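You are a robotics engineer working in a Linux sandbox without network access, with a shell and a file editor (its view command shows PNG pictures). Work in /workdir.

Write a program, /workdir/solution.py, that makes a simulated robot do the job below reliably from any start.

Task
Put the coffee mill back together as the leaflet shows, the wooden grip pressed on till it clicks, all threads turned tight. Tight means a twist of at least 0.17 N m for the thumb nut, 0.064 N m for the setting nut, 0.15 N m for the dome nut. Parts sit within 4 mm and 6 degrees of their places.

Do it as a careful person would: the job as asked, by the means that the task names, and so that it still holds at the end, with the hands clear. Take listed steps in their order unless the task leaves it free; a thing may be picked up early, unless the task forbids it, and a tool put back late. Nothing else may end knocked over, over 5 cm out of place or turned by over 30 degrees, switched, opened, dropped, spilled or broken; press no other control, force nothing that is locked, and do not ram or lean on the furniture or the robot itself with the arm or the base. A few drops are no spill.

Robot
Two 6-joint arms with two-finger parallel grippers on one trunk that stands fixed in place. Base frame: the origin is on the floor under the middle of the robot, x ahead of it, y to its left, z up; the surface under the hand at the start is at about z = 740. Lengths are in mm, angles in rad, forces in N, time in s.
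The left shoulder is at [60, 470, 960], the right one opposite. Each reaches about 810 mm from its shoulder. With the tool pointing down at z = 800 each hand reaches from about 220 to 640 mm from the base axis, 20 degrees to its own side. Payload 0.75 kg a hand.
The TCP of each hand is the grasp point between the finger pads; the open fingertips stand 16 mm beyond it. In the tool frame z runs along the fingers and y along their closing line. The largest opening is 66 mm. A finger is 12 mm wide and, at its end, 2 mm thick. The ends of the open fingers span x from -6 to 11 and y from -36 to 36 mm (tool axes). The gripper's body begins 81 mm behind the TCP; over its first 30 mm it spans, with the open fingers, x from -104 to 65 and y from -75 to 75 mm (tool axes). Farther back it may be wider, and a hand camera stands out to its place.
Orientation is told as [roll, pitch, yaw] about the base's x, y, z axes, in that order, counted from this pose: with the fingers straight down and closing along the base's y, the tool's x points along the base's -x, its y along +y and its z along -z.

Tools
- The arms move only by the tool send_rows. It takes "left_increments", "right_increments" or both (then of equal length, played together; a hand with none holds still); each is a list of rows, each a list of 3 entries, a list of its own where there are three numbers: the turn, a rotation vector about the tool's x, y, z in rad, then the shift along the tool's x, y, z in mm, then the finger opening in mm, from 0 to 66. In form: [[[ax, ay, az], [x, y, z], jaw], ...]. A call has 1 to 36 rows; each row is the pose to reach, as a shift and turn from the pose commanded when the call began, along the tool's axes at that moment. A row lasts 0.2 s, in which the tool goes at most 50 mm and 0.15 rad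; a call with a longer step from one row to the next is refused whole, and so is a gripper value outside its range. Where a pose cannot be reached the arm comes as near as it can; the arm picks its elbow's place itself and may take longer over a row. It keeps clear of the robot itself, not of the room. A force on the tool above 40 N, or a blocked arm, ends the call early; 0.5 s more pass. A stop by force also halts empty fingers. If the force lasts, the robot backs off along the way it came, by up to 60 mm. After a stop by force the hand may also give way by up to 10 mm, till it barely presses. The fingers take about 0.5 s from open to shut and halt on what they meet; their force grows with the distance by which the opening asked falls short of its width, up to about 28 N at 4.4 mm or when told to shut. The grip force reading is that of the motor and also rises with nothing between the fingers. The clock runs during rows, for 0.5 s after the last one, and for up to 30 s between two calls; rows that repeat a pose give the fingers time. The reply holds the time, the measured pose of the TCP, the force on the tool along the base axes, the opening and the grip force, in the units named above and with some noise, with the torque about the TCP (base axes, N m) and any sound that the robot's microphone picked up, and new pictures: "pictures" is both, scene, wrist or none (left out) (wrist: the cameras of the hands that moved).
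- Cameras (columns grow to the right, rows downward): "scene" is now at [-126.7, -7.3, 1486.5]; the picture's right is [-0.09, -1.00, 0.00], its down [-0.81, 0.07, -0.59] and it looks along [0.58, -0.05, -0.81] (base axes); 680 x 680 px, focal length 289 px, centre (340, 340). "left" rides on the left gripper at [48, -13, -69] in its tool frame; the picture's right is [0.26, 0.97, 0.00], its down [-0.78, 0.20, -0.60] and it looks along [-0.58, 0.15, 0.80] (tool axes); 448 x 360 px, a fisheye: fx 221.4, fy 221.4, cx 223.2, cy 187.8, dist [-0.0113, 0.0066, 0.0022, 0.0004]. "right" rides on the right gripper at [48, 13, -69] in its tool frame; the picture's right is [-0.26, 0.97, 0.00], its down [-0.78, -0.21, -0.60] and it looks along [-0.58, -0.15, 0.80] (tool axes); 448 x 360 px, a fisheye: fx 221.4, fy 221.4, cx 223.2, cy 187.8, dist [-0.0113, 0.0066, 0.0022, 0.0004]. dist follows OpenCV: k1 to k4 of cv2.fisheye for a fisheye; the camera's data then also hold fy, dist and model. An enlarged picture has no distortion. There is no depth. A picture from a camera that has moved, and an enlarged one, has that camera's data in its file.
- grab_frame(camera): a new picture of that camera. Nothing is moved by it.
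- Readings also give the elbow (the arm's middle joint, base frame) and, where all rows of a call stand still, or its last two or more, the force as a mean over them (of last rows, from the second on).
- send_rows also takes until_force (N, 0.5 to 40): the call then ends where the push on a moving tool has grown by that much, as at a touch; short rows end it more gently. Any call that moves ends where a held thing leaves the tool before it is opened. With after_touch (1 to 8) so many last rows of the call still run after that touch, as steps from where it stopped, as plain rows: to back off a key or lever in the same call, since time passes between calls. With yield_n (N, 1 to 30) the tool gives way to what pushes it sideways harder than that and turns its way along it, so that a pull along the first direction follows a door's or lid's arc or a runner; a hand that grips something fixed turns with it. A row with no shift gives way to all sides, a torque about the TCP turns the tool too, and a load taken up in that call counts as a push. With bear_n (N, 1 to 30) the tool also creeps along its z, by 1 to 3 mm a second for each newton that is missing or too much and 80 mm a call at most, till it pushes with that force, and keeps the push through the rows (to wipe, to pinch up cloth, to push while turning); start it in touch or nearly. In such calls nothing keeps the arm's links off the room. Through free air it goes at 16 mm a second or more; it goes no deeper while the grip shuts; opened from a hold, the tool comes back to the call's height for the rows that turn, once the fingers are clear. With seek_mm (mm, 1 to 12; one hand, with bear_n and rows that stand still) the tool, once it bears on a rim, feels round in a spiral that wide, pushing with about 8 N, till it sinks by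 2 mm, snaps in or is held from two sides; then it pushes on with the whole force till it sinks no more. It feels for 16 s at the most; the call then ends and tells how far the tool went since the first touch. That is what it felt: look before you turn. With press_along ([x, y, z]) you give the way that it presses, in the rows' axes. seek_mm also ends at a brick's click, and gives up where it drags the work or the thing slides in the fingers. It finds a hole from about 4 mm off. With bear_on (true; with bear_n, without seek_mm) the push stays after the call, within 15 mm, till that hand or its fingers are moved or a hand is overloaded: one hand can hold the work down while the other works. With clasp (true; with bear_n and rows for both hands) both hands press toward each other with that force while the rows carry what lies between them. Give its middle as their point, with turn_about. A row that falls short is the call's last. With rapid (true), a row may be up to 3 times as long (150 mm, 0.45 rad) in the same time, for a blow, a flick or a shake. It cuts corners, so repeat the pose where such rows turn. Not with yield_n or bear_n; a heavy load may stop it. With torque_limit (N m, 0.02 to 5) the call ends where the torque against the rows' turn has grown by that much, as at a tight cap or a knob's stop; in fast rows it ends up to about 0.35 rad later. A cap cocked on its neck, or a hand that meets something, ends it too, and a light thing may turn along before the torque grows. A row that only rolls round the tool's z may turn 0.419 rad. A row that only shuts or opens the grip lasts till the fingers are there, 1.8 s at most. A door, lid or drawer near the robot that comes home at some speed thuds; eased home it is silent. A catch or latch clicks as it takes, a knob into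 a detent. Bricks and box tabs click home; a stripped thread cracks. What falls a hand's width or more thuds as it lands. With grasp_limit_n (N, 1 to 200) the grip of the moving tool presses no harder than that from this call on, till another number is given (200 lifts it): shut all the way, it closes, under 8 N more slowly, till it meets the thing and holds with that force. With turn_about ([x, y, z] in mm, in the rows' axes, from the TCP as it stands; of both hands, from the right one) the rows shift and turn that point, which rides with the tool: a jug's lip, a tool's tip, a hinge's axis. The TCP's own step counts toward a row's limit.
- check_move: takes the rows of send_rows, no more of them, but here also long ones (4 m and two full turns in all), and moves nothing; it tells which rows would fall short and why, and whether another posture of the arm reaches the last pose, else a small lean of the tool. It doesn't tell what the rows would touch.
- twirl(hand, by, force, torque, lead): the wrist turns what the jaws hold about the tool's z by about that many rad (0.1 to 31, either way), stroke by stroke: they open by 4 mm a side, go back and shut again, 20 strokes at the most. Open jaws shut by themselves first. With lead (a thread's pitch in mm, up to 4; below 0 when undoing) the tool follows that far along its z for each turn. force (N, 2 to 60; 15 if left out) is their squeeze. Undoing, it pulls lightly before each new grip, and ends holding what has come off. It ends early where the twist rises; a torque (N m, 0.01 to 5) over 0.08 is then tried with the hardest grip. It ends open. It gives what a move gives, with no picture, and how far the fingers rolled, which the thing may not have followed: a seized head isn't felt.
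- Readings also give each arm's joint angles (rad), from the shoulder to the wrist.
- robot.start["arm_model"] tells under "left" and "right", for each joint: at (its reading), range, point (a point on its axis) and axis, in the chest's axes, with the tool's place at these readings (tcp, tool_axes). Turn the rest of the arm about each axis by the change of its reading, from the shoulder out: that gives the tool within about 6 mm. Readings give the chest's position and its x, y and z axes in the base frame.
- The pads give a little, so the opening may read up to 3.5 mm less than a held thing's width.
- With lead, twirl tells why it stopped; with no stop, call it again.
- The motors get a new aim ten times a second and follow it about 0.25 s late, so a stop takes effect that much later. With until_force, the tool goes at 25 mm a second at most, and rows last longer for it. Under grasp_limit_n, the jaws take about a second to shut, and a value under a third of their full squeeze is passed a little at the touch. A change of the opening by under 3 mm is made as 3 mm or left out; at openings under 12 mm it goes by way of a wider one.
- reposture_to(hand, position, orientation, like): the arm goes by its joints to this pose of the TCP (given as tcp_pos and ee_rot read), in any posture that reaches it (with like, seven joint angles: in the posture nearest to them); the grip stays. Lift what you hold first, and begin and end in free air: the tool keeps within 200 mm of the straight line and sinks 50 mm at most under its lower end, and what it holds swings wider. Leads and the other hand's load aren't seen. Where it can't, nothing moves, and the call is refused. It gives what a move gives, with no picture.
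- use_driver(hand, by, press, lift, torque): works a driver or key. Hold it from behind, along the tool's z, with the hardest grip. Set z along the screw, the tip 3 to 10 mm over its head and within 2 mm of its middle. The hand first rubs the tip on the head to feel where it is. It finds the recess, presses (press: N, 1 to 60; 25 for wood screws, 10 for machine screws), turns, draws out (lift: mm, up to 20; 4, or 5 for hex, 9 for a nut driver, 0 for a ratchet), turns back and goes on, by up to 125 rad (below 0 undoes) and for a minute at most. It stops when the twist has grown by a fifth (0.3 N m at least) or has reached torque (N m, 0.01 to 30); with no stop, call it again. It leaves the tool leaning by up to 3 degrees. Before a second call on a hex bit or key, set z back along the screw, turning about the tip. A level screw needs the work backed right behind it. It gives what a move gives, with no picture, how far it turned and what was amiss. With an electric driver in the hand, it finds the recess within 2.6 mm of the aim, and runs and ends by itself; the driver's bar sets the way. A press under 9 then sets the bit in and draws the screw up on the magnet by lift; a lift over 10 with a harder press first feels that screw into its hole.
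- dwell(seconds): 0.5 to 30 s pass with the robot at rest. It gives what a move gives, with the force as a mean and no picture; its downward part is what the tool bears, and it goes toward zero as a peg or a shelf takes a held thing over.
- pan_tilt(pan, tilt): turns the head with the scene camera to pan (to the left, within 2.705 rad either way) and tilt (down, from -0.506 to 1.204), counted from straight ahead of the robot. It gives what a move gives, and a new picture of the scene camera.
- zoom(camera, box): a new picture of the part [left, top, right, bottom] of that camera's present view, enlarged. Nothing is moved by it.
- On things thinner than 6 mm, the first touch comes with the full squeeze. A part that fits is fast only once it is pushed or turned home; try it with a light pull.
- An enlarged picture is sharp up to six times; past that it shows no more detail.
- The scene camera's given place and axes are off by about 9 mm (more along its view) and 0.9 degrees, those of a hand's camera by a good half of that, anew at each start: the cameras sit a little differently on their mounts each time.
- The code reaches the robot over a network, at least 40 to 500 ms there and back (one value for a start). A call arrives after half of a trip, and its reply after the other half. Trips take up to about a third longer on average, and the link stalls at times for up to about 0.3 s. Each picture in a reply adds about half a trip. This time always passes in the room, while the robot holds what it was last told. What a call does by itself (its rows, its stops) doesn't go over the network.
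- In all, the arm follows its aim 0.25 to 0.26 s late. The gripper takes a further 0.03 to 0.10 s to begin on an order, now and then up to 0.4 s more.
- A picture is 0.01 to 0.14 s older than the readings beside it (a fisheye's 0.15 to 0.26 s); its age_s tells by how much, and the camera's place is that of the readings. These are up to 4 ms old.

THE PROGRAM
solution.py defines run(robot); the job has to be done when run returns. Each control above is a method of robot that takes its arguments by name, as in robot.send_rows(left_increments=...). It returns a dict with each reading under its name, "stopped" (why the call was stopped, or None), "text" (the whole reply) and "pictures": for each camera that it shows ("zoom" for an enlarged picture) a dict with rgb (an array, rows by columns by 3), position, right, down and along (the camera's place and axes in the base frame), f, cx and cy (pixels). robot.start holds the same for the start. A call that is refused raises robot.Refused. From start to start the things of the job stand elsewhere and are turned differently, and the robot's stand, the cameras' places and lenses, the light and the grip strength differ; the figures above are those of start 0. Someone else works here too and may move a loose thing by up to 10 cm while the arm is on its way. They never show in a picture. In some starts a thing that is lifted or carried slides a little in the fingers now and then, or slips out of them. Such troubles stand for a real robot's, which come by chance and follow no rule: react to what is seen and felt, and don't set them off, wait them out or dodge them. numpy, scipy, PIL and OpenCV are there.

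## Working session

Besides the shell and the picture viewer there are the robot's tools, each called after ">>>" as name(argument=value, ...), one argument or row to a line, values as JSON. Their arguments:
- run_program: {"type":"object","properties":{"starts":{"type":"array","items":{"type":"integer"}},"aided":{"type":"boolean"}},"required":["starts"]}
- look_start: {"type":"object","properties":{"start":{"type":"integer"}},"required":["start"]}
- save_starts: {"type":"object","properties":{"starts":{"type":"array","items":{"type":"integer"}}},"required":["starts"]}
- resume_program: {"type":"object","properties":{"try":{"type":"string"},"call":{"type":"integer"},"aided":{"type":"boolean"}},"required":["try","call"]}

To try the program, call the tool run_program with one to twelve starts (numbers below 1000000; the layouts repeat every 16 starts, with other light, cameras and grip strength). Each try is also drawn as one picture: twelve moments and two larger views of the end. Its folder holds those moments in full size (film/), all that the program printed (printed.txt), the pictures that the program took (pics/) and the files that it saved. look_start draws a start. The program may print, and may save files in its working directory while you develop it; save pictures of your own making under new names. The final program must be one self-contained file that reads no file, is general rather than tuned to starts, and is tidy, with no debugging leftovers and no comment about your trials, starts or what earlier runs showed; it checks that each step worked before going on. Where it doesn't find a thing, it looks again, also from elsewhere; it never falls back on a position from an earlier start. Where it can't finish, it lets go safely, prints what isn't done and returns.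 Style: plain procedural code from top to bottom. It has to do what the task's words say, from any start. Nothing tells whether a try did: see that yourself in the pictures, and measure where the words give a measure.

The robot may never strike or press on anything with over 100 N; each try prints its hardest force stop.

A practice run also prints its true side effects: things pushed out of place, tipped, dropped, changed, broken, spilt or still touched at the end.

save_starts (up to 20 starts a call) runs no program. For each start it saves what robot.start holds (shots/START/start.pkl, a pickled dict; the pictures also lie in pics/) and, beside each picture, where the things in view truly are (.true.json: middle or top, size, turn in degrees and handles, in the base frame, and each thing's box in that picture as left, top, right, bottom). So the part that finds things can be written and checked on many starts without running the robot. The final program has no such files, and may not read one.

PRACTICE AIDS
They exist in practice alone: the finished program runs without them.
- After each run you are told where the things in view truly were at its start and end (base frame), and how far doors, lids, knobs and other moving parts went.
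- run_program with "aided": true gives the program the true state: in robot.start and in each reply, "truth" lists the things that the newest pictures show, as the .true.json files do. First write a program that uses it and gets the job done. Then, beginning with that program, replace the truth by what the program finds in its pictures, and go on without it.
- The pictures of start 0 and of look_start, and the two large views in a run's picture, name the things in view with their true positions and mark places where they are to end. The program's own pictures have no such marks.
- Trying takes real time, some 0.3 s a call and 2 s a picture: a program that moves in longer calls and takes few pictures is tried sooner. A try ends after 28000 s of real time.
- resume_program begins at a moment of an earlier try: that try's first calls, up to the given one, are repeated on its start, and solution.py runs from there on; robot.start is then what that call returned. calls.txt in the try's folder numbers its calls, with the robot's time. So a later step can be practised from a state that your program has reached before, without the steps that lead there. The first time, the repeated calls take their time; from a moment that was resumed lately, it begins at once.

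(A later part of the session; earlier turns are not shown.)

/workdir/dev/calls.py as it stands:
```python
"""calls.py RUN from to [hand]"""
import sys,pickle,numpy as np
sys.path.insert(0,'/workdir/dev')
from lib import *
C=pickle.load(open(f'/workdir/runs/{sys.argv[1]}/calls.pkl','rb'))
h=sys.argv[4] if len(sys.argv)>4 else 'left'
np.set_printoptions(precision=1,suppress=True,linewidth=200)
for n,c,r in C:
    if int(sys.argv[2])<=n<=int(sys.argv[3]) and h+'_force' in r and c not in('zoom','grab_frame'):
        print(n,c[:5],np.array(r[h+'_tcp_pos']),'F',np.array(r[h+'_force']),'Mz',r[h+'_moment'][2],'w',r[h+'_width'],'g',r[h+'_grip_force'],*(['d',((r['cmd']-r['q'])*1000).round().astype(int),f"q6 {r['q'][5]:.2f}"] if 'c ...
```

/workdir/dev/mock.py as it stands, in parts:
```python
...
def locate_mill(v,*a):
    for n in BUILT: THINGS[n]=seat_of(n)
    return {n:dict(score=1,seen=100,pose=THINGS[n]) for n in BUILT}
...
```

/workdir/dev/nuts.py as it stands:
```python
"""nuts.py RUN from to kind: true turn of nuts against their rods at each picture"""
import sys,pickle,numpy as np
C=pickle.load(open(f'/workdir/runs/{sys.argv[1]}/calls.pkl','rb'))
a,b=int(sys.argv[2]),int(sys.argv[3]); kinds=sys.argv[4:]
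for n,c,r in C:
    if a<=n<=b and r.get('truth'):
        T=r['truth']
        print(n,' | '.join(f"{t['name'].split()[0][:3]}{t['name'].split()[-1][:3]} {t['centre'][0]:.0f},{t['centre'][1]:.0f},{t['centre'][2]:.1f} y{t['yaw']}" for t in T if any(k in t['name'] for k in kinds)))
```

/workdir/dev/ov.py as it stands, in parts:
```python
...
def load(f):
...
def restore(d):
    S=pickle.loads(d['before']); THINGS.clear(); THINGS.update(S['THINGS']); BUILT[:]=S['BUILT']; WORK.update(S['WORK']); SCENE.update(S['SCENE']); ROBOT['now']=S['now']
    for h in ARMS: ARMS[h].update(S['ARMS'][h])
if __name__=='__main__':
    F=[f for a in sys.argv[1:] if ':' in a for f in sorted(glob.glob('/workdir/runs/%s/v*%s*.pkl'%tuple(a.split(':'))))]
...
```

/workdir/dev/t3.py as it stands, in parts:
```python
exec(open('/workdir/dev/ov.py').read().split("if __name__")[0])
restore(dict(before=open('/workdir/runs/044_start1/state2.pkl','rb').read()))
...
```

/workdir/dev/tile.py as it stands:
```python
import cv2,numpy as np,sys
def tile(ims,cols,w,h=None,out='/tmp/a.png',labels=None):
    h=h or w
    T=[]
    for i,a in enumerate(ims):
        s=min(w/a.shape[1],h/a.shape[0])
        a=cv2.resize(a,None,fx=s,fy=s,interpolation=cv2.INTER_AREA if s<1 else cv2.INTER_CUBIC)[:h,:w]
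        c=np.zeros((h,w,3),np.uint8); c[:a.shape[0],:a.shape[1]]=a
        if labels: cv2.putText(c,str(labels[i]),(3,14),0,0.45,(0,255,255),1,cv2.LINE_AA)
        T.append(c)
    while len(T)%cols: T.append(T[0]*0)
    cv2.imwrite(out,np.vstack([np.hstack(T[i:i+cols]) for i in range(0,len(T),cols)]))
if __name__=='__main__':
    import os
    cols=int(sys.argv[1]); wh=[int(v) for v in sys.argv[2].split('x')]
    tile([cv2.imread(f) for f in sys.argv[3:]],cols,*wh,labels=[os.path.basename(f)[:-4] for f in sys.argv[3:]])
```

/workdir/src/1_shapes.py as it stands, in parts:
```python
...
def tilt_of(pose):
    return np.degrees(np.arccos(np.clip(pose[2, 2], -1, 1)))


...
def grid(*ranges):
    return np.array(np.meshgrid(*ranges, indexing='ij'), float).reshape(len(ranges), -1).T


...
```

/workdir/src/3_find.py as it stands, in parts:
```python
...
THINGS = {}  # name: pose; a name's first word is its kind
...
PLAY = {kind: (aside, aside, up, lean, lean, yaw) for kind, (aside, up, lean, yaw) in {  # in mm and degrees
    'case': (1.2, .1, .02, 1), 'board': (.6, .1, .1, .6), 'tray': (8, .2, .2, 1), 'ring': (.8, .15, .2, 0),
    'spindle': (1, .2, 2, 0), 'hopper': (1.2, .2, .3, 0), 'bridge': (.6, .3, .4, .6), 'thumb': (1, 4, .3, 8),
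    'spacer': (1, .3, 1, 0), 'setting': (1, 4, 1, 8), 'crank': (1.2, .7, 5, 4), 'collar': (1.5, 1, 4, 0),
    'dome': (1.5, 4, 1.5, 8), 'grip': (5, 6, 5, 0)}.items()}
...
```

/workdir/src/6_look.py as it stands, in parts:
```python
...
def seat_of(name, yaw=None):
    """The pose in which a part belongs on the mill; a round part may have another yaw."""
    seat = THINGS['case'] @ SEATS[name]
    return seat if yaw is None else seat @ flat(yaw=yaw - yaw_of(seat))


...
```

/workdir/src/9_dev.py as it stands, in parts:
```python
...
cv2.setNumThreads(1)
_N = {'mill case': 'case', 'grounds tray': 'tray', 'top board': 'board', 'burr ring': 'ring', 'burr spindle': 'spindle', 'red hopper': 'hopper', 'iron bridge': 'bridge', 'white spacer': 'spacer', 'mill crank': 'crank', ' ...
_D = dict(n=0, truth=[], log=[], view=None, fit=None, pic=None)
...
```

View /workdir/runs/047_start9/film.png

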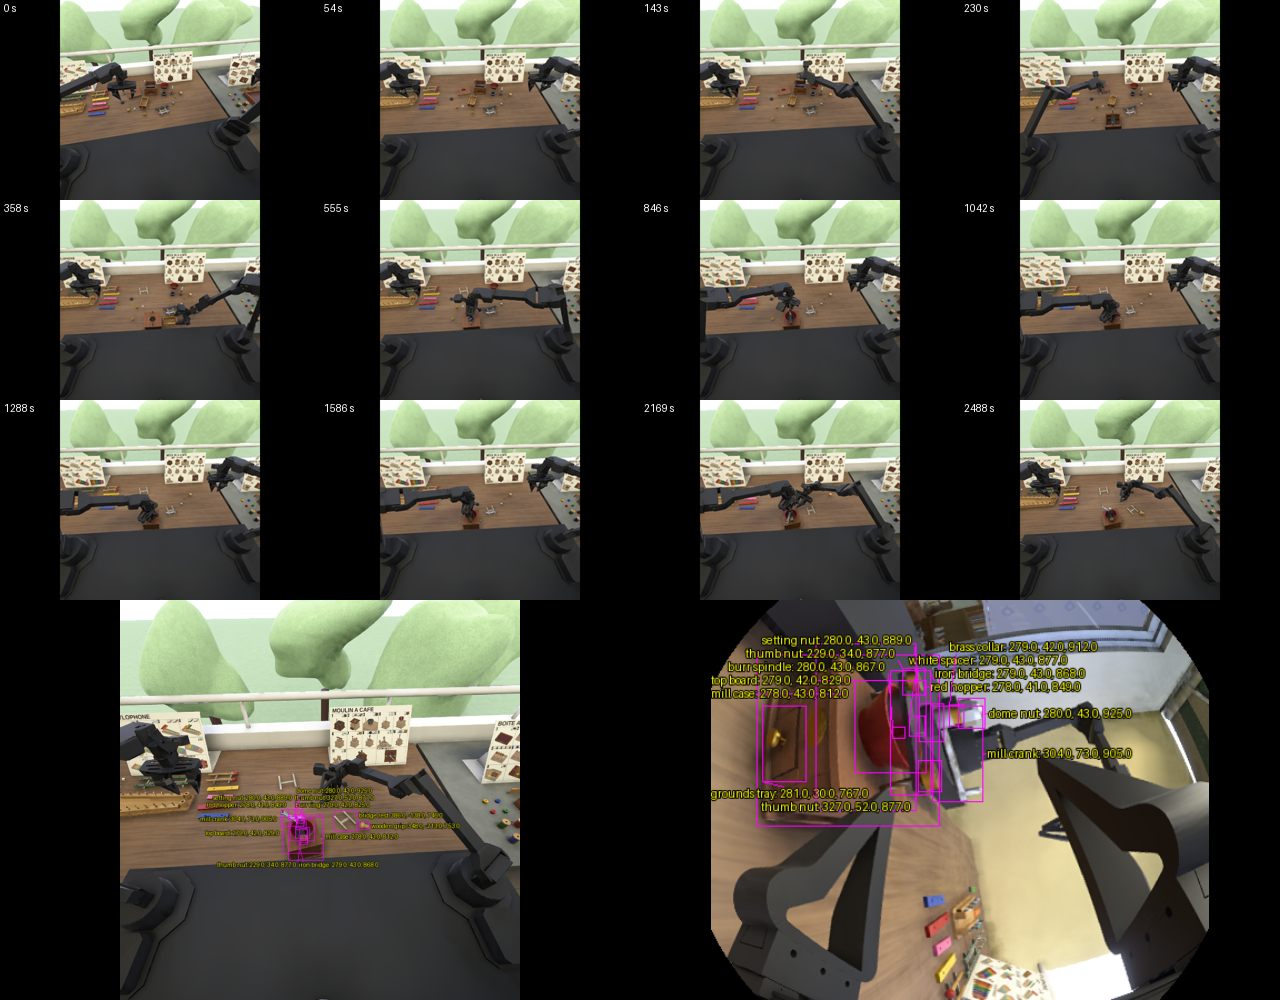

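```bash
cd /workdir; grep "centre\| take " runs/047_start9/log.txt | cut -c1-120; awk '/step 21/,0' runs/047_start9/log.txt | grep -v "   \. \(case\|spindle\)\| mill \|vantage\|centre\| take \|   \. dome" | cut -c1-170 | head -70
```

```text
[744 1144s] centre [-1.9  0.3  0. ]
[809 1201s] centre [-0.3  0.4  0. ]
[919 1319s] take left spacer [444.2 123.5 761. ] az-45/t-0 miss [ 0.4  0.1 -0.5  0.   0.3  0. ] w 14.8
[977 1381s] take left setting [543.5 234.9 757.6] az-37/t0 miss [-0.2  0.3  2.4 -0.1 -0.   0.2] w 30.4
[1039 1449s] centre [ 0.1 -0.   0. ]
[1380 1836s] take right crank [ 360.3 -119.5  764.9] az101/t24 miss [-0.2  1.1 -0.1  0.   0.   0.2] w 11.0
[1428 1893s] take right collar [ 519.4 -271.7  762.3] az30/t13 miss [-0.2 -0.3 -0.3  0.1 -0.8 -0.1] w 16.3
[1469 1946s] take right dome [ 446.2 -231.6  762. ] az59/t24 miss [-0.2  0.  -0.   0.7 -0.5 -0.1] w 22.0
[1498 1992s] take left dome [442.   66.3 756.7] az-22/t0 miss [ 0.1  0.8  1.8  0.1 -0.  -0.2] w 22.0
[1553 2079s] centre [ 0.4 -0.3  0. ]
[1721 2334s] take right grip [ 547.9 -331.7  775.6] az15/t13 miss [-2.3  0.1  1.7  0.3 -0.9 -0.1] w 26.2
[1455 1926s] ======== step 21 dome nut cpu 14
[1455 1926s] put_aside dome
[1457 1932s] locate right True 0.81/193 moved [ 1.2 -1.5  0.7] dome [ 447.  -230.2  740.7] y-8 ERR[ 1.  -1.2  1.3] dy-0.4 t0.0/0
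[1468 1944s] glide True -1.2 at0 [0.4 0.4 0.4] end [0.4 0.4 0.4 1.8]
[1478 1961s] glide True 1 at0 [-0.   0.4 -0.9] end [ 1.3  1.4 -1.1  1.9]
[1478 1961s] let_go [440.7  59.7 760.2] az68/t24 w 22.0
[1482 1967s] locate right True 0.88/195 moved [-0.9 -0.5 -1.3] dome [440.5  62.  738.7] y1 ERR[ 1.5 -1.  -0.6] dy-0.5 t0.0/0
[1485 1979s] locate left True 0.89/259 moved [1.2 3.6 1.8] dome [441.7  65.6 740.5] y1 ERR[2.7 2.6 1.2] dy-0.3 t0.0/0
[1495 1989s] glide True -1.2 at0 [-0.6  0.8  0.3] end [-0.6  0.8  0.3  2.2]
[1501 2001s] load 0.89/255 [ 0.4 -1.2 -2.3 -0.6  0.1  0.2] dome [288.8  61.6 950.6] y89 ERR[1.8 2.6 0.2] dy0.4 t0.4/0
[1502 2001s]    . collar [279.2  45.6 909.3] y50 ERR[1.2 2.3 0.3] dy-0.0 t3.8/5
[1514 2013s] glide True 1 at0 [-0.5 -0.  -0.4] end [-0.2 -0.  -1.4  0.8]
[1514 2013s] glide True 1 at0 [-0.2 -0.  -1.4] end [-0.2 -0.  -1.4  0.8]
[1516 2019s] let_go [277.3  46.1 937. ] az147/t-0 w 22.0
[1520 2024s] ======== step 22 tightening the dome nut cpu 17
[1525 2046s] crank 0.43/255 [ 0.5 -1.2 -1.3  0.1 -0.7 -4.1] crank [279.3  45.  892.6] y48 ERR[49.4  9.8  0.6] dy78.5 t1.8/5
[1549 2074s] glide True -1 at0 [ 0.2 -0.4  0.3] end [ 0.2 -0.4  0.3  1.5]
[1569 2094s] glide True -0.7 at0 [ 0.5 -1.2  0.8] end [ 0.1 -0.7 -1.5  1. ]
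[1571 2096s] grip_nut h=5.72 miss [-0.  -0.3 -2.  -0.7 -0.3  0.1] w 22.0
[1573 2102s] turn False q6 2.59 [-1.5  0.7 -1.1] Mz 0.07 Fz 5.9 w 22.0
[1588 2117s] glide True -0.7 at0 [ 0.9 -1.5  0.6] end [ 0.9 -1.5  0.6  1.3]
[1592 2121s] grip_nut h=4.68 miss [ 0.5  0.3 -1.6 -0.4 -0.4 -0.1] w 22.0
[1594 2126s] turn False q6 2.59 [-1.8  0.6 -1. ] Mz 0.09 Fz 3.6 w 22.0
[1603 2136s] grip_nut h=3.53 miss [-0.2  0.3 -0.4 -0.3 -0.5  0.4] w 22.0
[1605 2143s] turn False q6 2.59 [-1.4  0.4 -1.2] Mz 0.09 Fz 3.5 w 22.0
[1612 2151s] grip_nut h=2.66 miss [-0.6  0.6 -0.2  0.2 -1.   0.2] w 22.0
[1614 2158s] turn False q6 2.59 [-1.9 -0.4 -1. ] Mz 0.1 Fz 6.9 w 22.0
[1623 2168s] grip_nut h=1.73 miss [-0.6  0.9 -0.1  0.7 -1.1 -0.1] w 22.0
[1625 2173s] turn False q6 2.59 [-1.9 -1.  -0.9] Mz 0.07 Fz 1.5 w 22.0
[1632 2182s] grip_nut h=0.91 miss [-0.2 -0.   1.   1.  -1.5 -0.6] w 22.0
[1634 2188s] turn False q6 2.59 [-2.1 -1.1 -1.2] Mz 0.07 Fz 3.5 w 22.0
[1643 2198s] grip_nut h=0.34 miss [-0.4  0.6  0.6  1.6 -1.5 -0.7] w 22.0
[1665 2220s] glide True -1 at0 [ 0.4 -0.7  0.6] end [ 0.4 -0.7  0.6  2. ]
[1673 2227s] grip_nut h=0.32 miss [ 0.1  0.7 -0.2 -0.6 -0.7 -0.1] w 22.0
[1675 2243s] turn False q6 -0.71 [-1.1 -0.3 -0.7] Mz 0.1 Fz 4.8 w 22.0
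[1678 2258s] turn False q6 0.67 [-2.  -1.1 -0.2] Mz 0.12 Fz 5.4 w 22.0
[1681 2275s] turn False q6 2.06 [-0.5  0.4 -0.5] Mz 0.13 Fz 8.7 w 22.0
[1684 2282s] turn False q6 2.59 [1.  0.7 0. ] Mz 0.1 Fz 9.8 w 22.0
[1687 2284s] turn False q6 2.59 [ 0.1  0.1 -0. ] Mz 0.1 Fz 7.4 w 22.0
[1690 2286s] turn False q6 2.59 [ 0.  -0.  -0.1] Mz 0.05 Fz 7.2 w 22.0
[1692 2287s] turn False q6 2.59 [-0.   0.1  0.1] Mz 0.09 Fz 3.6 w 22.0
[1694 2288s] turn False q6 2.61 [ 0. -0. -0.] Mz 0.09 Fz 6.4 w 22.0
[1696 2289s] turn False q6 2.61 [ 0.  -0.  -0.1] Mz -0.08 Fz 7.5 w 22.0
[1703 2299s] ======== step 23 wooden grip cpu 21
[1708 2320s] locate right True 0.85/140 moved [ 0.9 -0.2  1.7] grip [ 544.7 -332.7  741.7] y0 ERR[1.7 0.3 1.2] dy-0.0 t0.0/0
[1717 2330s] glide True -1.2 at0 [-0.9 -0.2  0.4] end [-0.9 -0.2  0.4  1.4]
[1724 2342s] load 0.68/168 [ 0.   0.3 -1.1 -0.1  0.4  0.1] grip [362.5  -4.2 944.4] y40 ERR[ 0.2  0.6 -3.1] dy-0.0 t3.0/3
[1725 2342s]    . crank [278.   44.6 892.5] y51 ERR[  4.2 -52.    1.1] dy-90.7 t5.1/0
[1741 2359s] glide True 4 at0 [-0.2 -0.   0.2] end [ 0.2  0.1 -5.2  1.8]
[1745 2362s] glide True 9.7 at0 [ 0.2  0.1 -5.2] end [  0.7  -0.  -11.3   2.1]
[1745 2362s] let_go [339.9  -0.3 942.3] az56/t10 w 26.2
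[1749 2367s]    . grip [346.    1.3 895.5] y40 ERR[ -1.6 215.2 161. ] dy0.0 t2.8/76
[1749 2367s] ======== step 24 pressing the grip on cpu 22
[1750 2375s] NEWS send_rows ['right hand out of reach, approached as far as the arm can: row 32 (row 32: joint 2 at its end (1 is at the shoulder); short by 9.0 mm and 0.
[1751 2375s] crank 0.52/352 [ 1.4  1.2  2.5 -0.1 -0.6 -0.9] crank [280.6  43.8 894.4] y53 ERR[  8.3 -52.    0.8] dy-88.6 t3.5/0
[1758 2387s] crank 0.49/353 [ 1.1  1.   2.5 -0.3 -0.7 -1.2] crank [280.3  43.5 894.5] y53 ERR[  7.9 -52.3   1. ] dy-88.9 t3.6/0
[1758 2387s] MISHAP the grip did not click
[1765 2400s] ======== step 24 pressing the grip on cpu 22
[1767 2406s] crank 0.47/354 [ 1.5  0.7  2.8  0.5 -0.2 -1.9] crank [280.6  43.3 894.8] y52 ERR[  8.  -53.2   0.7] dy-89.6 t3.0/0
[1777 2421s] crank 0.49/353 [ 1.5  0.5  1.9 -0.5 -0.6 -1.8] crank [280.7  43.  893.9] y53 ERR[  8.1 -53.1   0.4] dy-89.5 t3.8/0
[1777 2421s] MISHAP the grip did not click
[1784 2433s] ======== step 24 pressing the grip on cpu 23
[1787 2440s] crank 0.53/324 [ 1.4  0.7  2.5 -0.1 -0.5 -4.7] crank [280.6  43.2 894.5] y50 ERR[  6.8 -54.6   0.7] dy-92.4 t3.5/0
[1794 2452s] crank 0.49/395 [ 2.3  0.8  2.6  0.1 -0.6  4.6] crank [281.5  43.3 894.6] y59 ERR[ 11.3 -49.3   0.9] dy-83.0 t3.3/0
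[1794 2452s] MISHAP the grip did not click
[1801 2465s] ======== step 24 pressing the grip on cpu 23
[1804 2472s] crank 0.50/360 [ 1.   1.1  2.7  0.8  0.2 -1.4] crank [280.2  43.7 894.7] y53 ERR[  7.8 -52.5   0.3] dy-89.0 t3.0/0
[1814 2487s] crank 0.43/350 [ 1.8  0.9  2.6 -0.3 -0.7  1. ] crank [281.   43.5 894.5] y55 ERR[  9.4 -51.1   1. ] dy-86.7 t3.7/0
[1814 2487s] MISHAP the grip did not click
```

```bash
cd /workdir
python3 dev/nuts.py 047_start9 1500 1680 dome spindle crank | sed 's/[0-9]*,[0-9]*,//g' | awk '{k=$0; sub(/^[0-9]+/,"",k); if(k!=p)print; p=k}'; grep NEWS runs/047_start9/log.txt | grep -v torque | cut -c1-330; python3 dev/calls.py 047_start9 1749 1757 right; python3 - <<'E'
import pickle,glob
s=pickle.load(open(sorted(glob.glob('/workdir/shots/*/start.pkl'))[0],'rb'))
print(s['arm_model']['right']['range'])
for n,c,r in pickle.load(open('/workdir/runs/047_start9/calls.pkl','rb')):
    if n in(1748,1750,1755): print(r['right_joint angles'],r['q'].round(2))
E
sed -n 1,42p src/6_look.py
```

```text
1501 burspi 867.0 y13.0 | milcra 903.0 y-44.0 | domnut 960.0 y-1.0
1520 burspi 867.0 y-62.0 | milcra 903.0 y-120.0 | domnut 931.0 y79.0
1577 burspi 867.0 y-76.0 | milcra 903.0 y-135.0 | domnut 930.0 y169.0
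1598 burspi 867.0 y-93.0 | milcra 903.0 y-152.0 | domnut 929.0 y-101.0
1609 burspi 867.0 y-109.0 | milcra 903.0 y-169.0 | domnut 928.0 y-12.0
1618 burspi 867.0 y-135.0 | milcra 902.0 y165.0 | domnut 928.0 y78.0
1629 burspi 867.0 y-161.0 | milcra 903.0 y139.0 | domnut 927.0 y168.0
1638 burspi 867.0 y-174.0 | milcra 904.0 y126.0 | domnut 926.0 y-102.0
1676 burspi 867.0 y179.0 | milcra 904.0 y119.0 | domnut 926.0 y178.0
1679 burspi 867.0 y175.0 | milcra 904.0 y115.0 | domnut 925.0 y99.0
[1750 2375s] NEWS send_rows ['right hand out of reach, approached as far as the arm can: row 32 (row 32: joint 2 at its end (1 is at the shoulder); short by 9.0 mm and 0.0 rad)']
1750 send_ [385.9 -34.8 910.2] F [-8.8 -5.1  1.4] Mz -0.02 w 66.1 g 0.0 d [  2   4 -38   7   6  -1] q6 -0.33 
1752 send_ [370.7 -25.6 904.6] F [ 1.9  1.4 -0.6] Mz 0.02 w 66.1 g 0.1 d [  0 -19 -20   7   4  -1] q6 -0.39 
1753 send_ [338.3  -3.9 904.2] F [ 4.5  5.1 -2.4] Mz -0.03 w 66.1 g 0.1 d [ -2 -16 -24  10   7   4] q6 -0.46 
1754 send_ [339.2  -3.5 905. ] F [ 2.8  2.  -1.9] Mz 0.02 w 66.1 g 0.1 d [ -4 -14 -26  10   9   2] q6 -0.45 
1755 send_ [339.9  -3.2 907.1] F [-4.7 -4.5  0.8] Mz -0.05 w 0.0 g 25.6 d [ -4 -15 -18   6   5  -5] q6 -0.45 
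1756 send_ [340.1  -2.8 908.6] F [-5.7 -4.6  1.4] Mz -0.02 w 66.1 g 0.0 d [ -4 -15 -12   6   3  -7] q6 -0.44 
1757 send_ [384.6 -33.7 910.3] F [-0.6 -0.1 -0.9] Mz -0.03 w 66.1 g 0.0 d [ -4 -14 -24   9   2   1] q6 -0.34 
[[-3.05433, 3.05433], [-1.81514, 1.22173], [0.0, 0.0], [0.03491, 3.10669], [-3.05433, 3.05433], [-1.8326, 2.19911], [-3.05433, 3.05433]]
[1.086, 0.59, 0.0, 0.946, -0.15, 1.461, 0.072] [ 1.09  0.79  0.75 -0.15  1.46  0.07]
[0.583, 1.225, 0.0, 0.634, 1.398, 1.941, -0.328] [ 0.58  1.42  0.44  1.4   1.94 -0.33]
[0.674, 1.122, 0.0, 0.862, 1.4, 1.836, -0.447] [ 0.67  1.32  0.67  1.4   1.83 -0.45]
# ---------------------------------------------------------------- looking

SCENE = {}  # the scene camera: its given pose, its rig and its whole view


def scene_view(left, top, right, bottom):
    picture = call('zoom', camera='scene', box=[float(left), float(top), float(right), float(bottom)])['pictures']['zoom']
    return view_of(picture, SCENE['rig'], inv(SCENE['given']) @ camera_of(picture))


def table_views(down=0):
    """Three enlarged pictures that cover the work area, with the hands out of the way."""
    park(*ARMS)
    f, (cx, cy) = SCENE['view']['f'], SCENE['view']['centre']
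    return [scene_view(cx + f * (side - .26), cy + f * (down - .26), cx + f * (side + .26), cy + f * (down + .26))
            for side in (-.36, 0, .36)]


def hand_view(hand, place=None, radius=0):
    """A picture of the hand's camera: whole, or enlarged round a ball at a place."""
    arm = ARMS[hand]
    if place is None:
        picture = call('grab_frame', camera=hand)['pictures'][hand]
    else:
        lens = arm['lens']
        middle = apply(inv(tool(hand) @ arm['mount'] @ lens['mount']), place)
        half = np.clip(lens['f'] * np.arctan(radius / norm(middle)), 55, 130)
        at = np.clip(pixel(lens, middle), half + 1, lens['size'] - half - 1)
        picture = call('zoom', camera=hand, box=np.r_[at - half, at + half].tolist())['pictures']['zoom']
    screens = [(FINGERS[side], flat(y=side * reading(hand, 'width') / 2)) for side in FINGERS]
    if arm['held']:
        screens.append((SHAPES[kind_of(arm['held'])], inv(arm['grip'])))
    return view_of(picture, piece(tool(hand)), arm['mount'] @ inv(read_pose(hand)) @ camera_of(picture), screens)


def loose_spread(name, aside, up):
    return aside, aside, up, 0, 0, 6 * (kind_of(name) in SYMMETRY or kind_of(name) in FLATS)


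def find_all():
    """Finds every part from the scene camera and gives the pictures."""
    picture = call('pan_tilt', pan=-.06, tilt=.87)['pictures']['scene']
```

```bash
cd /workdir && python3 dev/nuts.py 046_start1 230 1200 case tray | awk '{split($3,a,","); split($7,b,","); d=int(sqrt((a[1]-b[1])^2+(a[2]-b[2])^2)/3)*3; if(d!=p)print $1,$3,$4,$7,$8,d; p=d}' | head -20; grep "====" runs/046_start1/log.txt | sed -n '4,7p;12,14p' | cut -c1-60; grep -n -m3 -B3 "MISHAP" runs/046_start5/log.txt | cut -c1-200 | head -8
```

```text
230 253,10,812.0 y4.0 256,-48,767.0 y1.0 57
762 259,14,812.0 y-21.0 238,-43,767.0 y-19.0 60
[200 320s] ======== step 3 tray cpu 17
[228 370s] ======== step 4 shutting the tray cpu 18
[230 375s] ======== step 5 burr ring cpu 18
[267 423s] ======== step 6 spindle cpu 19
[623 932s] ======== step 11 tightening the thumb nuts cpu 27
[695 1023s] ======== step 11 tightening the thumb nuts cpu 2
[775 1135s] ======== step 11 tightening the thumb nuts cpu 2
234-[520 782s] take left thumb 2 [562.2 145.9 762.5] az-22/t11 miss [ 2.2  1.5 -1.2 -0.1  0.7 -0.3] w 23.7
235-[521 784s] vantage [ 9. -9.  0.] [223.   -2.2 934.3] az-44/t12
236-[522 786s] NEWS send_rows ['stopped in row 5 (left hand): the held thing left the tool; the commanded pose is now the measured one']
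237:[522 786s] MISHAP stopped in row 5 (left hand): the held thing left the tool; the commanded pose is now the measured one
--
541-[1144 1609s]    . case [274.3  18.5 740.8] y82 ERR[-0.7 -2.5  0.8] dy3.0 t0.1/0
542-[1144 1609s]    . spindle [274.2  17.6 810.8] y37 ERR[-0.9 -2.   0.3] dy-0.0 t0.4/0
543-[1144 1609s]    . setting [274.1  18.1 891.6] y83 ERR[-0.9 -1.9  1.5] dy2.7 t0.4/0
```

```bash
cd /workdir && awk '/step 3 tray/,/step 5/' runs/046_start1/log.txt | tail -14 | cut -c1-170; python3 dev/ov.py 046_start1:0230
```

```text
[200 320s] ======== step 3 tray cpu 17
[202 324s] locate right True 0.90/404 moved [-1.2 -0.   0.9] tray [318.9 223.5 741.1] y60 ERR[ 3.6 -0.   0.8] dy-0.0 t0.0/0
[214 338s] glide True -1.2 at0 [ 2.1 -0.2 -0.1] end [ 2.1 -0.2 -0.1  1.1]
[215 339s] take right tray [304.5 197.2 774.7] az60/t44 miss [-1.  -0.7  0.9 -0.1 -1.   0.2] w 55.9
[219 352s] load 0.90/330 [ 1.1 -0.3 -1.3 -0.5  0.8 -0.7] tray [ 260.6 -151.2  769.4] y92 ERR[ 2.6 -3.5 -1. ] dy-0.3 t1.1/1
[220 352s] mill [-2.2  2.2 -1.7  0.5  0.3  0.4] cas 0.82/113 boa 0.92/90
[220 352s]    . case [257.3  -0.3 738.7] y91 ERR[ 3.4 -0.8 -1.2] dy0.0 t0.4/0
[220 352s]    . board [257.3  -0.7 823.6] y91 ERR[ 4.3  0.2 -1.7] dy-0.1 t0.5/0
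[225 365s] let_go [258.9 -79.5 784.6] az90/t44 w 55.9
[228 370s] ======== step 4 shutting the tray cpu 18
[230 375s] mill [ 0.5  7.4  1.1 -0.5 -0.1  2.7] cas 0.59/503 boa 0.96/122 tra 0.33/161
[230 375s]    . case [257.8   7.1 739.9] y94 ERR[ 4.7 -2.8 -0.1] dy-0.3 t0.1/0
[230 375s]    . tray [261.2  -6.6 749.6] y93 ERR[ 5.2 40.9 -0.8] dy1.7 t0.1/0
[230 375s] ======== step 5 burr ring cpu 18
(448, 448, 3) 1
```

View /tmp/a.png

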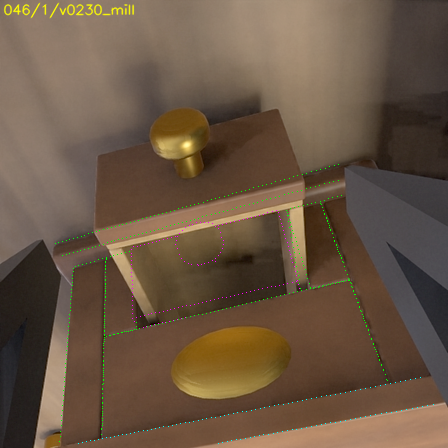

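```bash
cd /workdir && sed -n 1,22p dev/ov.py | cut -c1-260; cat > dev/t8.py <<'E'
exec(open('/workdir/dev/ov.py').read().split("if __name__")[0].split("\nims")[0])
import re
for run in sorted(glob.glob('/workdir/runs/04[4-6]*')):
    L=open(run+'/log.txt').read()
    if 'step 4' not in L: continue
    L=L[L.index('step 4'):].split('step 5')[0]
    for n in re.findall(r'\[(\d+) \d+s\] mill',L):
        f=f'{run}/v{int(n):04d}_mill.pkl'; out=[]
        for play,zs in (((8,.2,.2,1),(0,)),((20,2,3,1),(0,-3,-6))):
            view,_=load(f)[:2]; restore(f); a,u,l,y=play; PLAY['tray']=(a,a,u,l,l,y)
            T=[t for t in pickle.load(open(f,'rb'))['truth'] if t['name'] in('mill case','grounds tray')]
            R=THINGS['case'][:3,:3]; x0=(inv(seat_of('tray'))@THINGS['tray'])[0,3]
            r=locate_mill(view,['tray'],grid(np.arange(-58,4,.7)-x0,[0],zs)@R.T)
            out.append(f"{r['tray']['score']:.2f} {-(inv(seat_of('tray'))@THINGS['tray'])[0,3]:.1f} t{tilt_of(THINGS['tray']):.0f}")
        print(run[-10:],n,out,round(norm(np.subtract(T[0]['centre'],T[1]['centre'])[:2])-12.5,1),T[1]['tilt'])
E
python3 dev/t8.py 2>&1 | tail -32
```

```text
"""ov.py run_glob pattern... : overlays of the saved fits -> /tmp/a.png"""
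exec(open('/workdir/dev/lib.py').read())
import os
sys.path.insert(0,'/workdir/dev')
from tile import tile
MESH={**SHAPES,**{f'F{s}':FINGERS[s] for s in FINGERS},**{f'T{s}':FINGERTIPS[s] for s in FINGERS}}
PN={}
def load(f):
    d=pickle.load(open(f,'rb')); un=lambda L:[(MESH[k],o) for k,o in L]
    R=os.path.dirname(f)
    if R not in PN:
        N=[n for n,c,r in pickle.load(open(R+'/calls.pkl','rb')) if c in('zoom','grab_frame','pan_tilt')]
        PN[R]=dict(zip(N[::-1],sorted(glob.glob(R+'/pics/*.png'),key=lambda a:-int(os.path.basename(a).split('_')[0]))))
    png=PN[R][d['n']]
    pic=dict(rgb=cv2.imread(png)[:,:,::-1].copy(),f=d['f'],cx=d['centre'][0]+.5,cy=d['centre'][1]+.5,dist=d['dist'])
    return view_of(pic,piece(d['rig']),d['mount'],un(d['screens'])),[dict(t,shapes=un(t['shapes'])) for t in d['pieces']],d
def restore(d):
    S=pickle.loads(d['before']); THINGS.clear(); THINGS.update(S['THINGS']); BUILT[:]=S['BUILT']; WORK.update(S['WORK']); SCENE.update(S['SCENE']); ROBOT['now']=S['now']
    for h in ARMS: ARMS[h].update(S['ARMS'][h])
if __name__=='__main__':
    F=[f for a in sys.argv[1:] if ':' in a for f in sorted(glob.glob('/workdir/runs/%s/v*%s*.pkl'%tuple(a.split(':'))))]
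    ims=[]
Traceback (most recent call last):
  File "/workdir/dev/t8.py", line 10, in <module>
    view,_=load(f)[:2]; restore(f); a,u,l,y=play; PLAY['tray']=(a,a,u,l,l,y)
                        ~~~~~~~^^^
  File "<string>", line 18, in restore
TypeError: string indices must be integers, not 'str'
```

```bash
cd /workdir && sed -i 's/view,_=load(f)\[:2\]; restore(f);/view,_,d=load(f); restore(d);/; s/04\[4-6\]/04[5-6]/' dev/t8.py; python3 dev/t8.py 2>&1 | tail -32
```

```text
045_start0 227 ['0.85 35.6 t0', '0.87 35.7 t0'] 35.5 0
045_start0 244 ['0.81 -0.5 t0', '0.83 -0.6 t0'] -0.5 0
045_start7 213 ['0.78 35.9 t0', '0.81 35.8 t0'] 36.5 0
045_start7 230 ['0.72 -0.2 t0', '0.74 -0.8 t0'] -0.5 0
045_start9 211 ['0.83 36.8 t1', '0.86 37.0 t0'] 37.5 0
045_start9 229 ['0.76 -0.4 t1', '0.81 -0.5 t1'] 0.5 0
046_start1 230 ['0.32 1.3 t0', '0.56 38.2 t2'] 45.6 0
046_start4 212 ['0.87 36.3 t0', '0.88 36.3 t0'] 36.5 0
046_start4 229 ['0.77 -0.0 t0', '0.75 -0.2 t1'] 0.5 0
046_start5 216 ['0.84 36.8 t0', '0.84 36.8 t0'] 37.5 0
046_start5 233 ['0.79 -0.2 t0', '0.82 -0.2 t0'] -0.5 0
046_start9 239 ['0.86 41.1 t0', '0.88 41.0 t0'] 42.6 0
046_start9 257 ['0.78 1.8 t1', '0.87 3.3 t3'] 2.5 0
046_start9 275 ['0.77 0.1 t0', '0.75 0.3 t0'] -0.3 0
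```

```bash
cd /workdir && sed -i 's/for play,zs in .*/for play,zs in (((20,.2,.2,2),(0,)),):/; s/-x0,\[0\],zs/-x0,span(5,1),zs/' dev/t8.py; python3 dev/t8.py 2>&1 | tail -32 | cut -c11- | tr '\n' ';'; sed -n 42,92p src/6_look.py; sed -n '/^def likely_places/,$p' src/3_find.py
```

```text
 227 ['0.86 35.6 t0'] 35.5 0; 244 ['0.81 -0.5 t0'] -0.5 0; 213 ['0.79 35.9 t0'] 36.5 0; 230 ['0.72 -0.2 t0'] -0.5 0; 211 ['0.84 36.9 t1'] 37.5 0; 229 ['0.76 -0.4 t1'] 0.5 0; 230 ['0.83 45.0 t0'] 45.6 0; 212 ['0.87 36.3 t0'] 36.5 0; 229 ['0.76 -0.0 t0'] 0.5 0; 216 ['0.84 36.8 t0'] 37.5 0; 233 ['0.79 -0.2 t0'] -0.5 0; 239 ['0.86 41.1 t0'] 42.6 0; 257 ['0.79 1.8 t1'] 2.5 0; 275 ['0.77 0.1 t0'] -0.3 0;    picture = call('pan_tilt', pan=-.06, tilt=.87)['pictures']['scene']
    SCENE.update(given=camera_of(picture), rig=piece(camera_of(picture)))
    SCENE['view'] = view_of(picture, SCENE['rig'], np.eye(4))
    views = table_views()
    for good, reach in ((.5, 48), (.5, 180), (.4, 180)):
        for name in [*TINTS, 'thumb 2']:
            for height in (10, 0) if name in ON_RESTS else (0,):
                if name not in THINGS:
                    score, pose = search(views, name, standing(name, TABLE + height, reach=reach))
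                    if score > good:
                        THINGS[name] = pose
        if len(THINGS) > 3:
            adjust(views, (4, 3, 2))
        if len(THINGS) == len(SEATS):
            THINGS['rest'] = THINGS['board'] @ flat(z=-10)
            THINGS['rest 2'] = THINGS['bridge'] @ flat(-27, 0, -10)
            return [dict(view, maps=None, blur=None) for view in views]
        views = table_views(.08 if good == .5 and reach == 48 else -.04)
    raise Mishap('not found: ' + ', '.join(name for name in SEATS if name not in THINGS))


def adjust(views, reaches):
    """Fits all parts and all cameras' rigs together."""
    pieces = {name: part(name, loose_spread(name, 30, 1 if name in ON_RESTS else .1)) for name in THINGS if name in SEATS}
    rig = SCENE['rig']
    rig.update(piece(SCENE['given'], spread=(7, 7, 7, .6, .6, .6)), pose=rig['pose'])
    fit(views, list(pieces.values()), reaches)
    rig.update(piece(rig['pose']))
    for rest, name in (('rest', 'board'), ('rest 2', 'bridge')):
        if rest in THINGS:
            THINGS[rest] = pieces[name]['pose'] @ inv(THINGS[name]) @ THINGS[rest]
    THINGS.update({name: thing['pose'] for name, thing in pieces.items()})


def find_mount(hand):
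    """Finds how the hand's camera sits, from where it sees the fingertips."""
    arm = ARMS[hand]
    arm['lens'] = hand_view(hand)
    rig = piece(arm['lens']['mount'], spread=(5, 5, 5, .5, .5, .5))
    views, pieces = [], []
    for opening in (14, 40, 66):
        half = set_jaw(hand, opening) / 2
        call('dwell', seconds=.5)
        view = hand_view(hand, apply(tool(hand), [0, 0, -6]), 42)
        pieces.append(piece(np.eye(4), [(FINGERTIPS[side], flat(y=side * half)) for side in FINGERTIPS],
                            (.02, .02, .02, 0, 0, 0)))
        views.append(dict(view, rig=rig, mount=inv(rig['pose']) @ view['mount'], screens=(), shows=pieces[-1:]))
    shifts = grid(span(16, 1), span(16, 1), span(22, 1.4))
    scores = sum(agreement(view, *outline(view, [tips], 8)[0], shifts @ eye(view)[:3, :3])
                 for view, tips in zip(views, pieces))
    rig['pose'] = frame(-shifts[scores.argmax()]) @ rig['pose']
def likely_places(view, name, places, lift):
    """The places where the part's middle would show in the picture, in its colour and not on a known thing."""
    kind = kind_of(name)
    middles = apply(inv(eye(view)), places + lift)
    places, middles = places[in_picture(view, middles)], middles[in_picture(view, middles)]
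    if not len(places):
        return places
    alike = silhouette(view, [part(other) for other in THINGS if other != name]) == 0
    if kind != 'spindle':  # it mirrors the table
        alike &= norm(tints(view) - np.float32(TINTS[kind]), axis=2) < .6 * norm(TINTS[kind])
    width = int(np.ptp(DOTS[kind][:, 0]) * view['f'] / np.median(middles[:, 2])) + 1
    at = pixel(view, middles).astype(int)
    return places[cv2.blur(alike.astype(np.float32), (width, width))[at[:, 1], at[:, 0]] > .12]


def search(views, name, stances, around=(465, -80), reach=(260, 480)):
    """Looks for a part in any of the stances all over an area. Gives a score from 0 to 1 and the best pose."""
    kind = kind_of(name)
    step = 3 if np.ptp(DOTS[kind][:, 0]) > 60 else 2
    area = grid(around[0] + span(reach[0], step), around[1] + span(reach[1], step), [0])
    hits = []
    for view in views:
        places = likely_places(view, name, area, [0, 0, dots_of(name, stances[0])[:, 2].mean()])
        for stance in stances if len(places) else ():
            stance = frame(dots_of(name, stance).mean(0) * [-1, -1, 0]) @ stance
            middle = np.median(places, 0)
            trial = part(name, (1, 1, 0, 0, 0, 0), frame(middle) @ stance)
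            scores = agreement(view, *outline(view, [trial], 3, False)[0], (places - middle) @ eye(view)[:3, :3])
            for _ in range(3):
                best = scores.argmax()
                hits.append((scores[best], frame(places[best]) @ stance, view))
                scores[norm(places - places[best], axis=1) < 6] = -1
    results = [(0, None)]
    for _, pose, view in sorted(hits, key=lambda hit: -hit[0])[:5]:
        trial = part(name, (3, 3, 0, 0, 0, 4), pose)
        fit([view], [trial, *bystanders(pose[:3, 3], name)], (3, 2))
        inside = tints(view)[cv2.erode(silhouette(view, [trial]), None) > 0]
        taken = any(norm(pose[:2, 3] - trial['pose'][:2, 3]) < 12 for other, pose in THINGS.items()
                    if other != name and kind_of(other) != 'rest')
        if len(inside) and not taken:
            results.append((trial['score'] - max(0, norm(np.median(inside, 0) - TINTS[kind]) - .1), trial['pose']))
    return max(results, key=lambda result: result[0])
```

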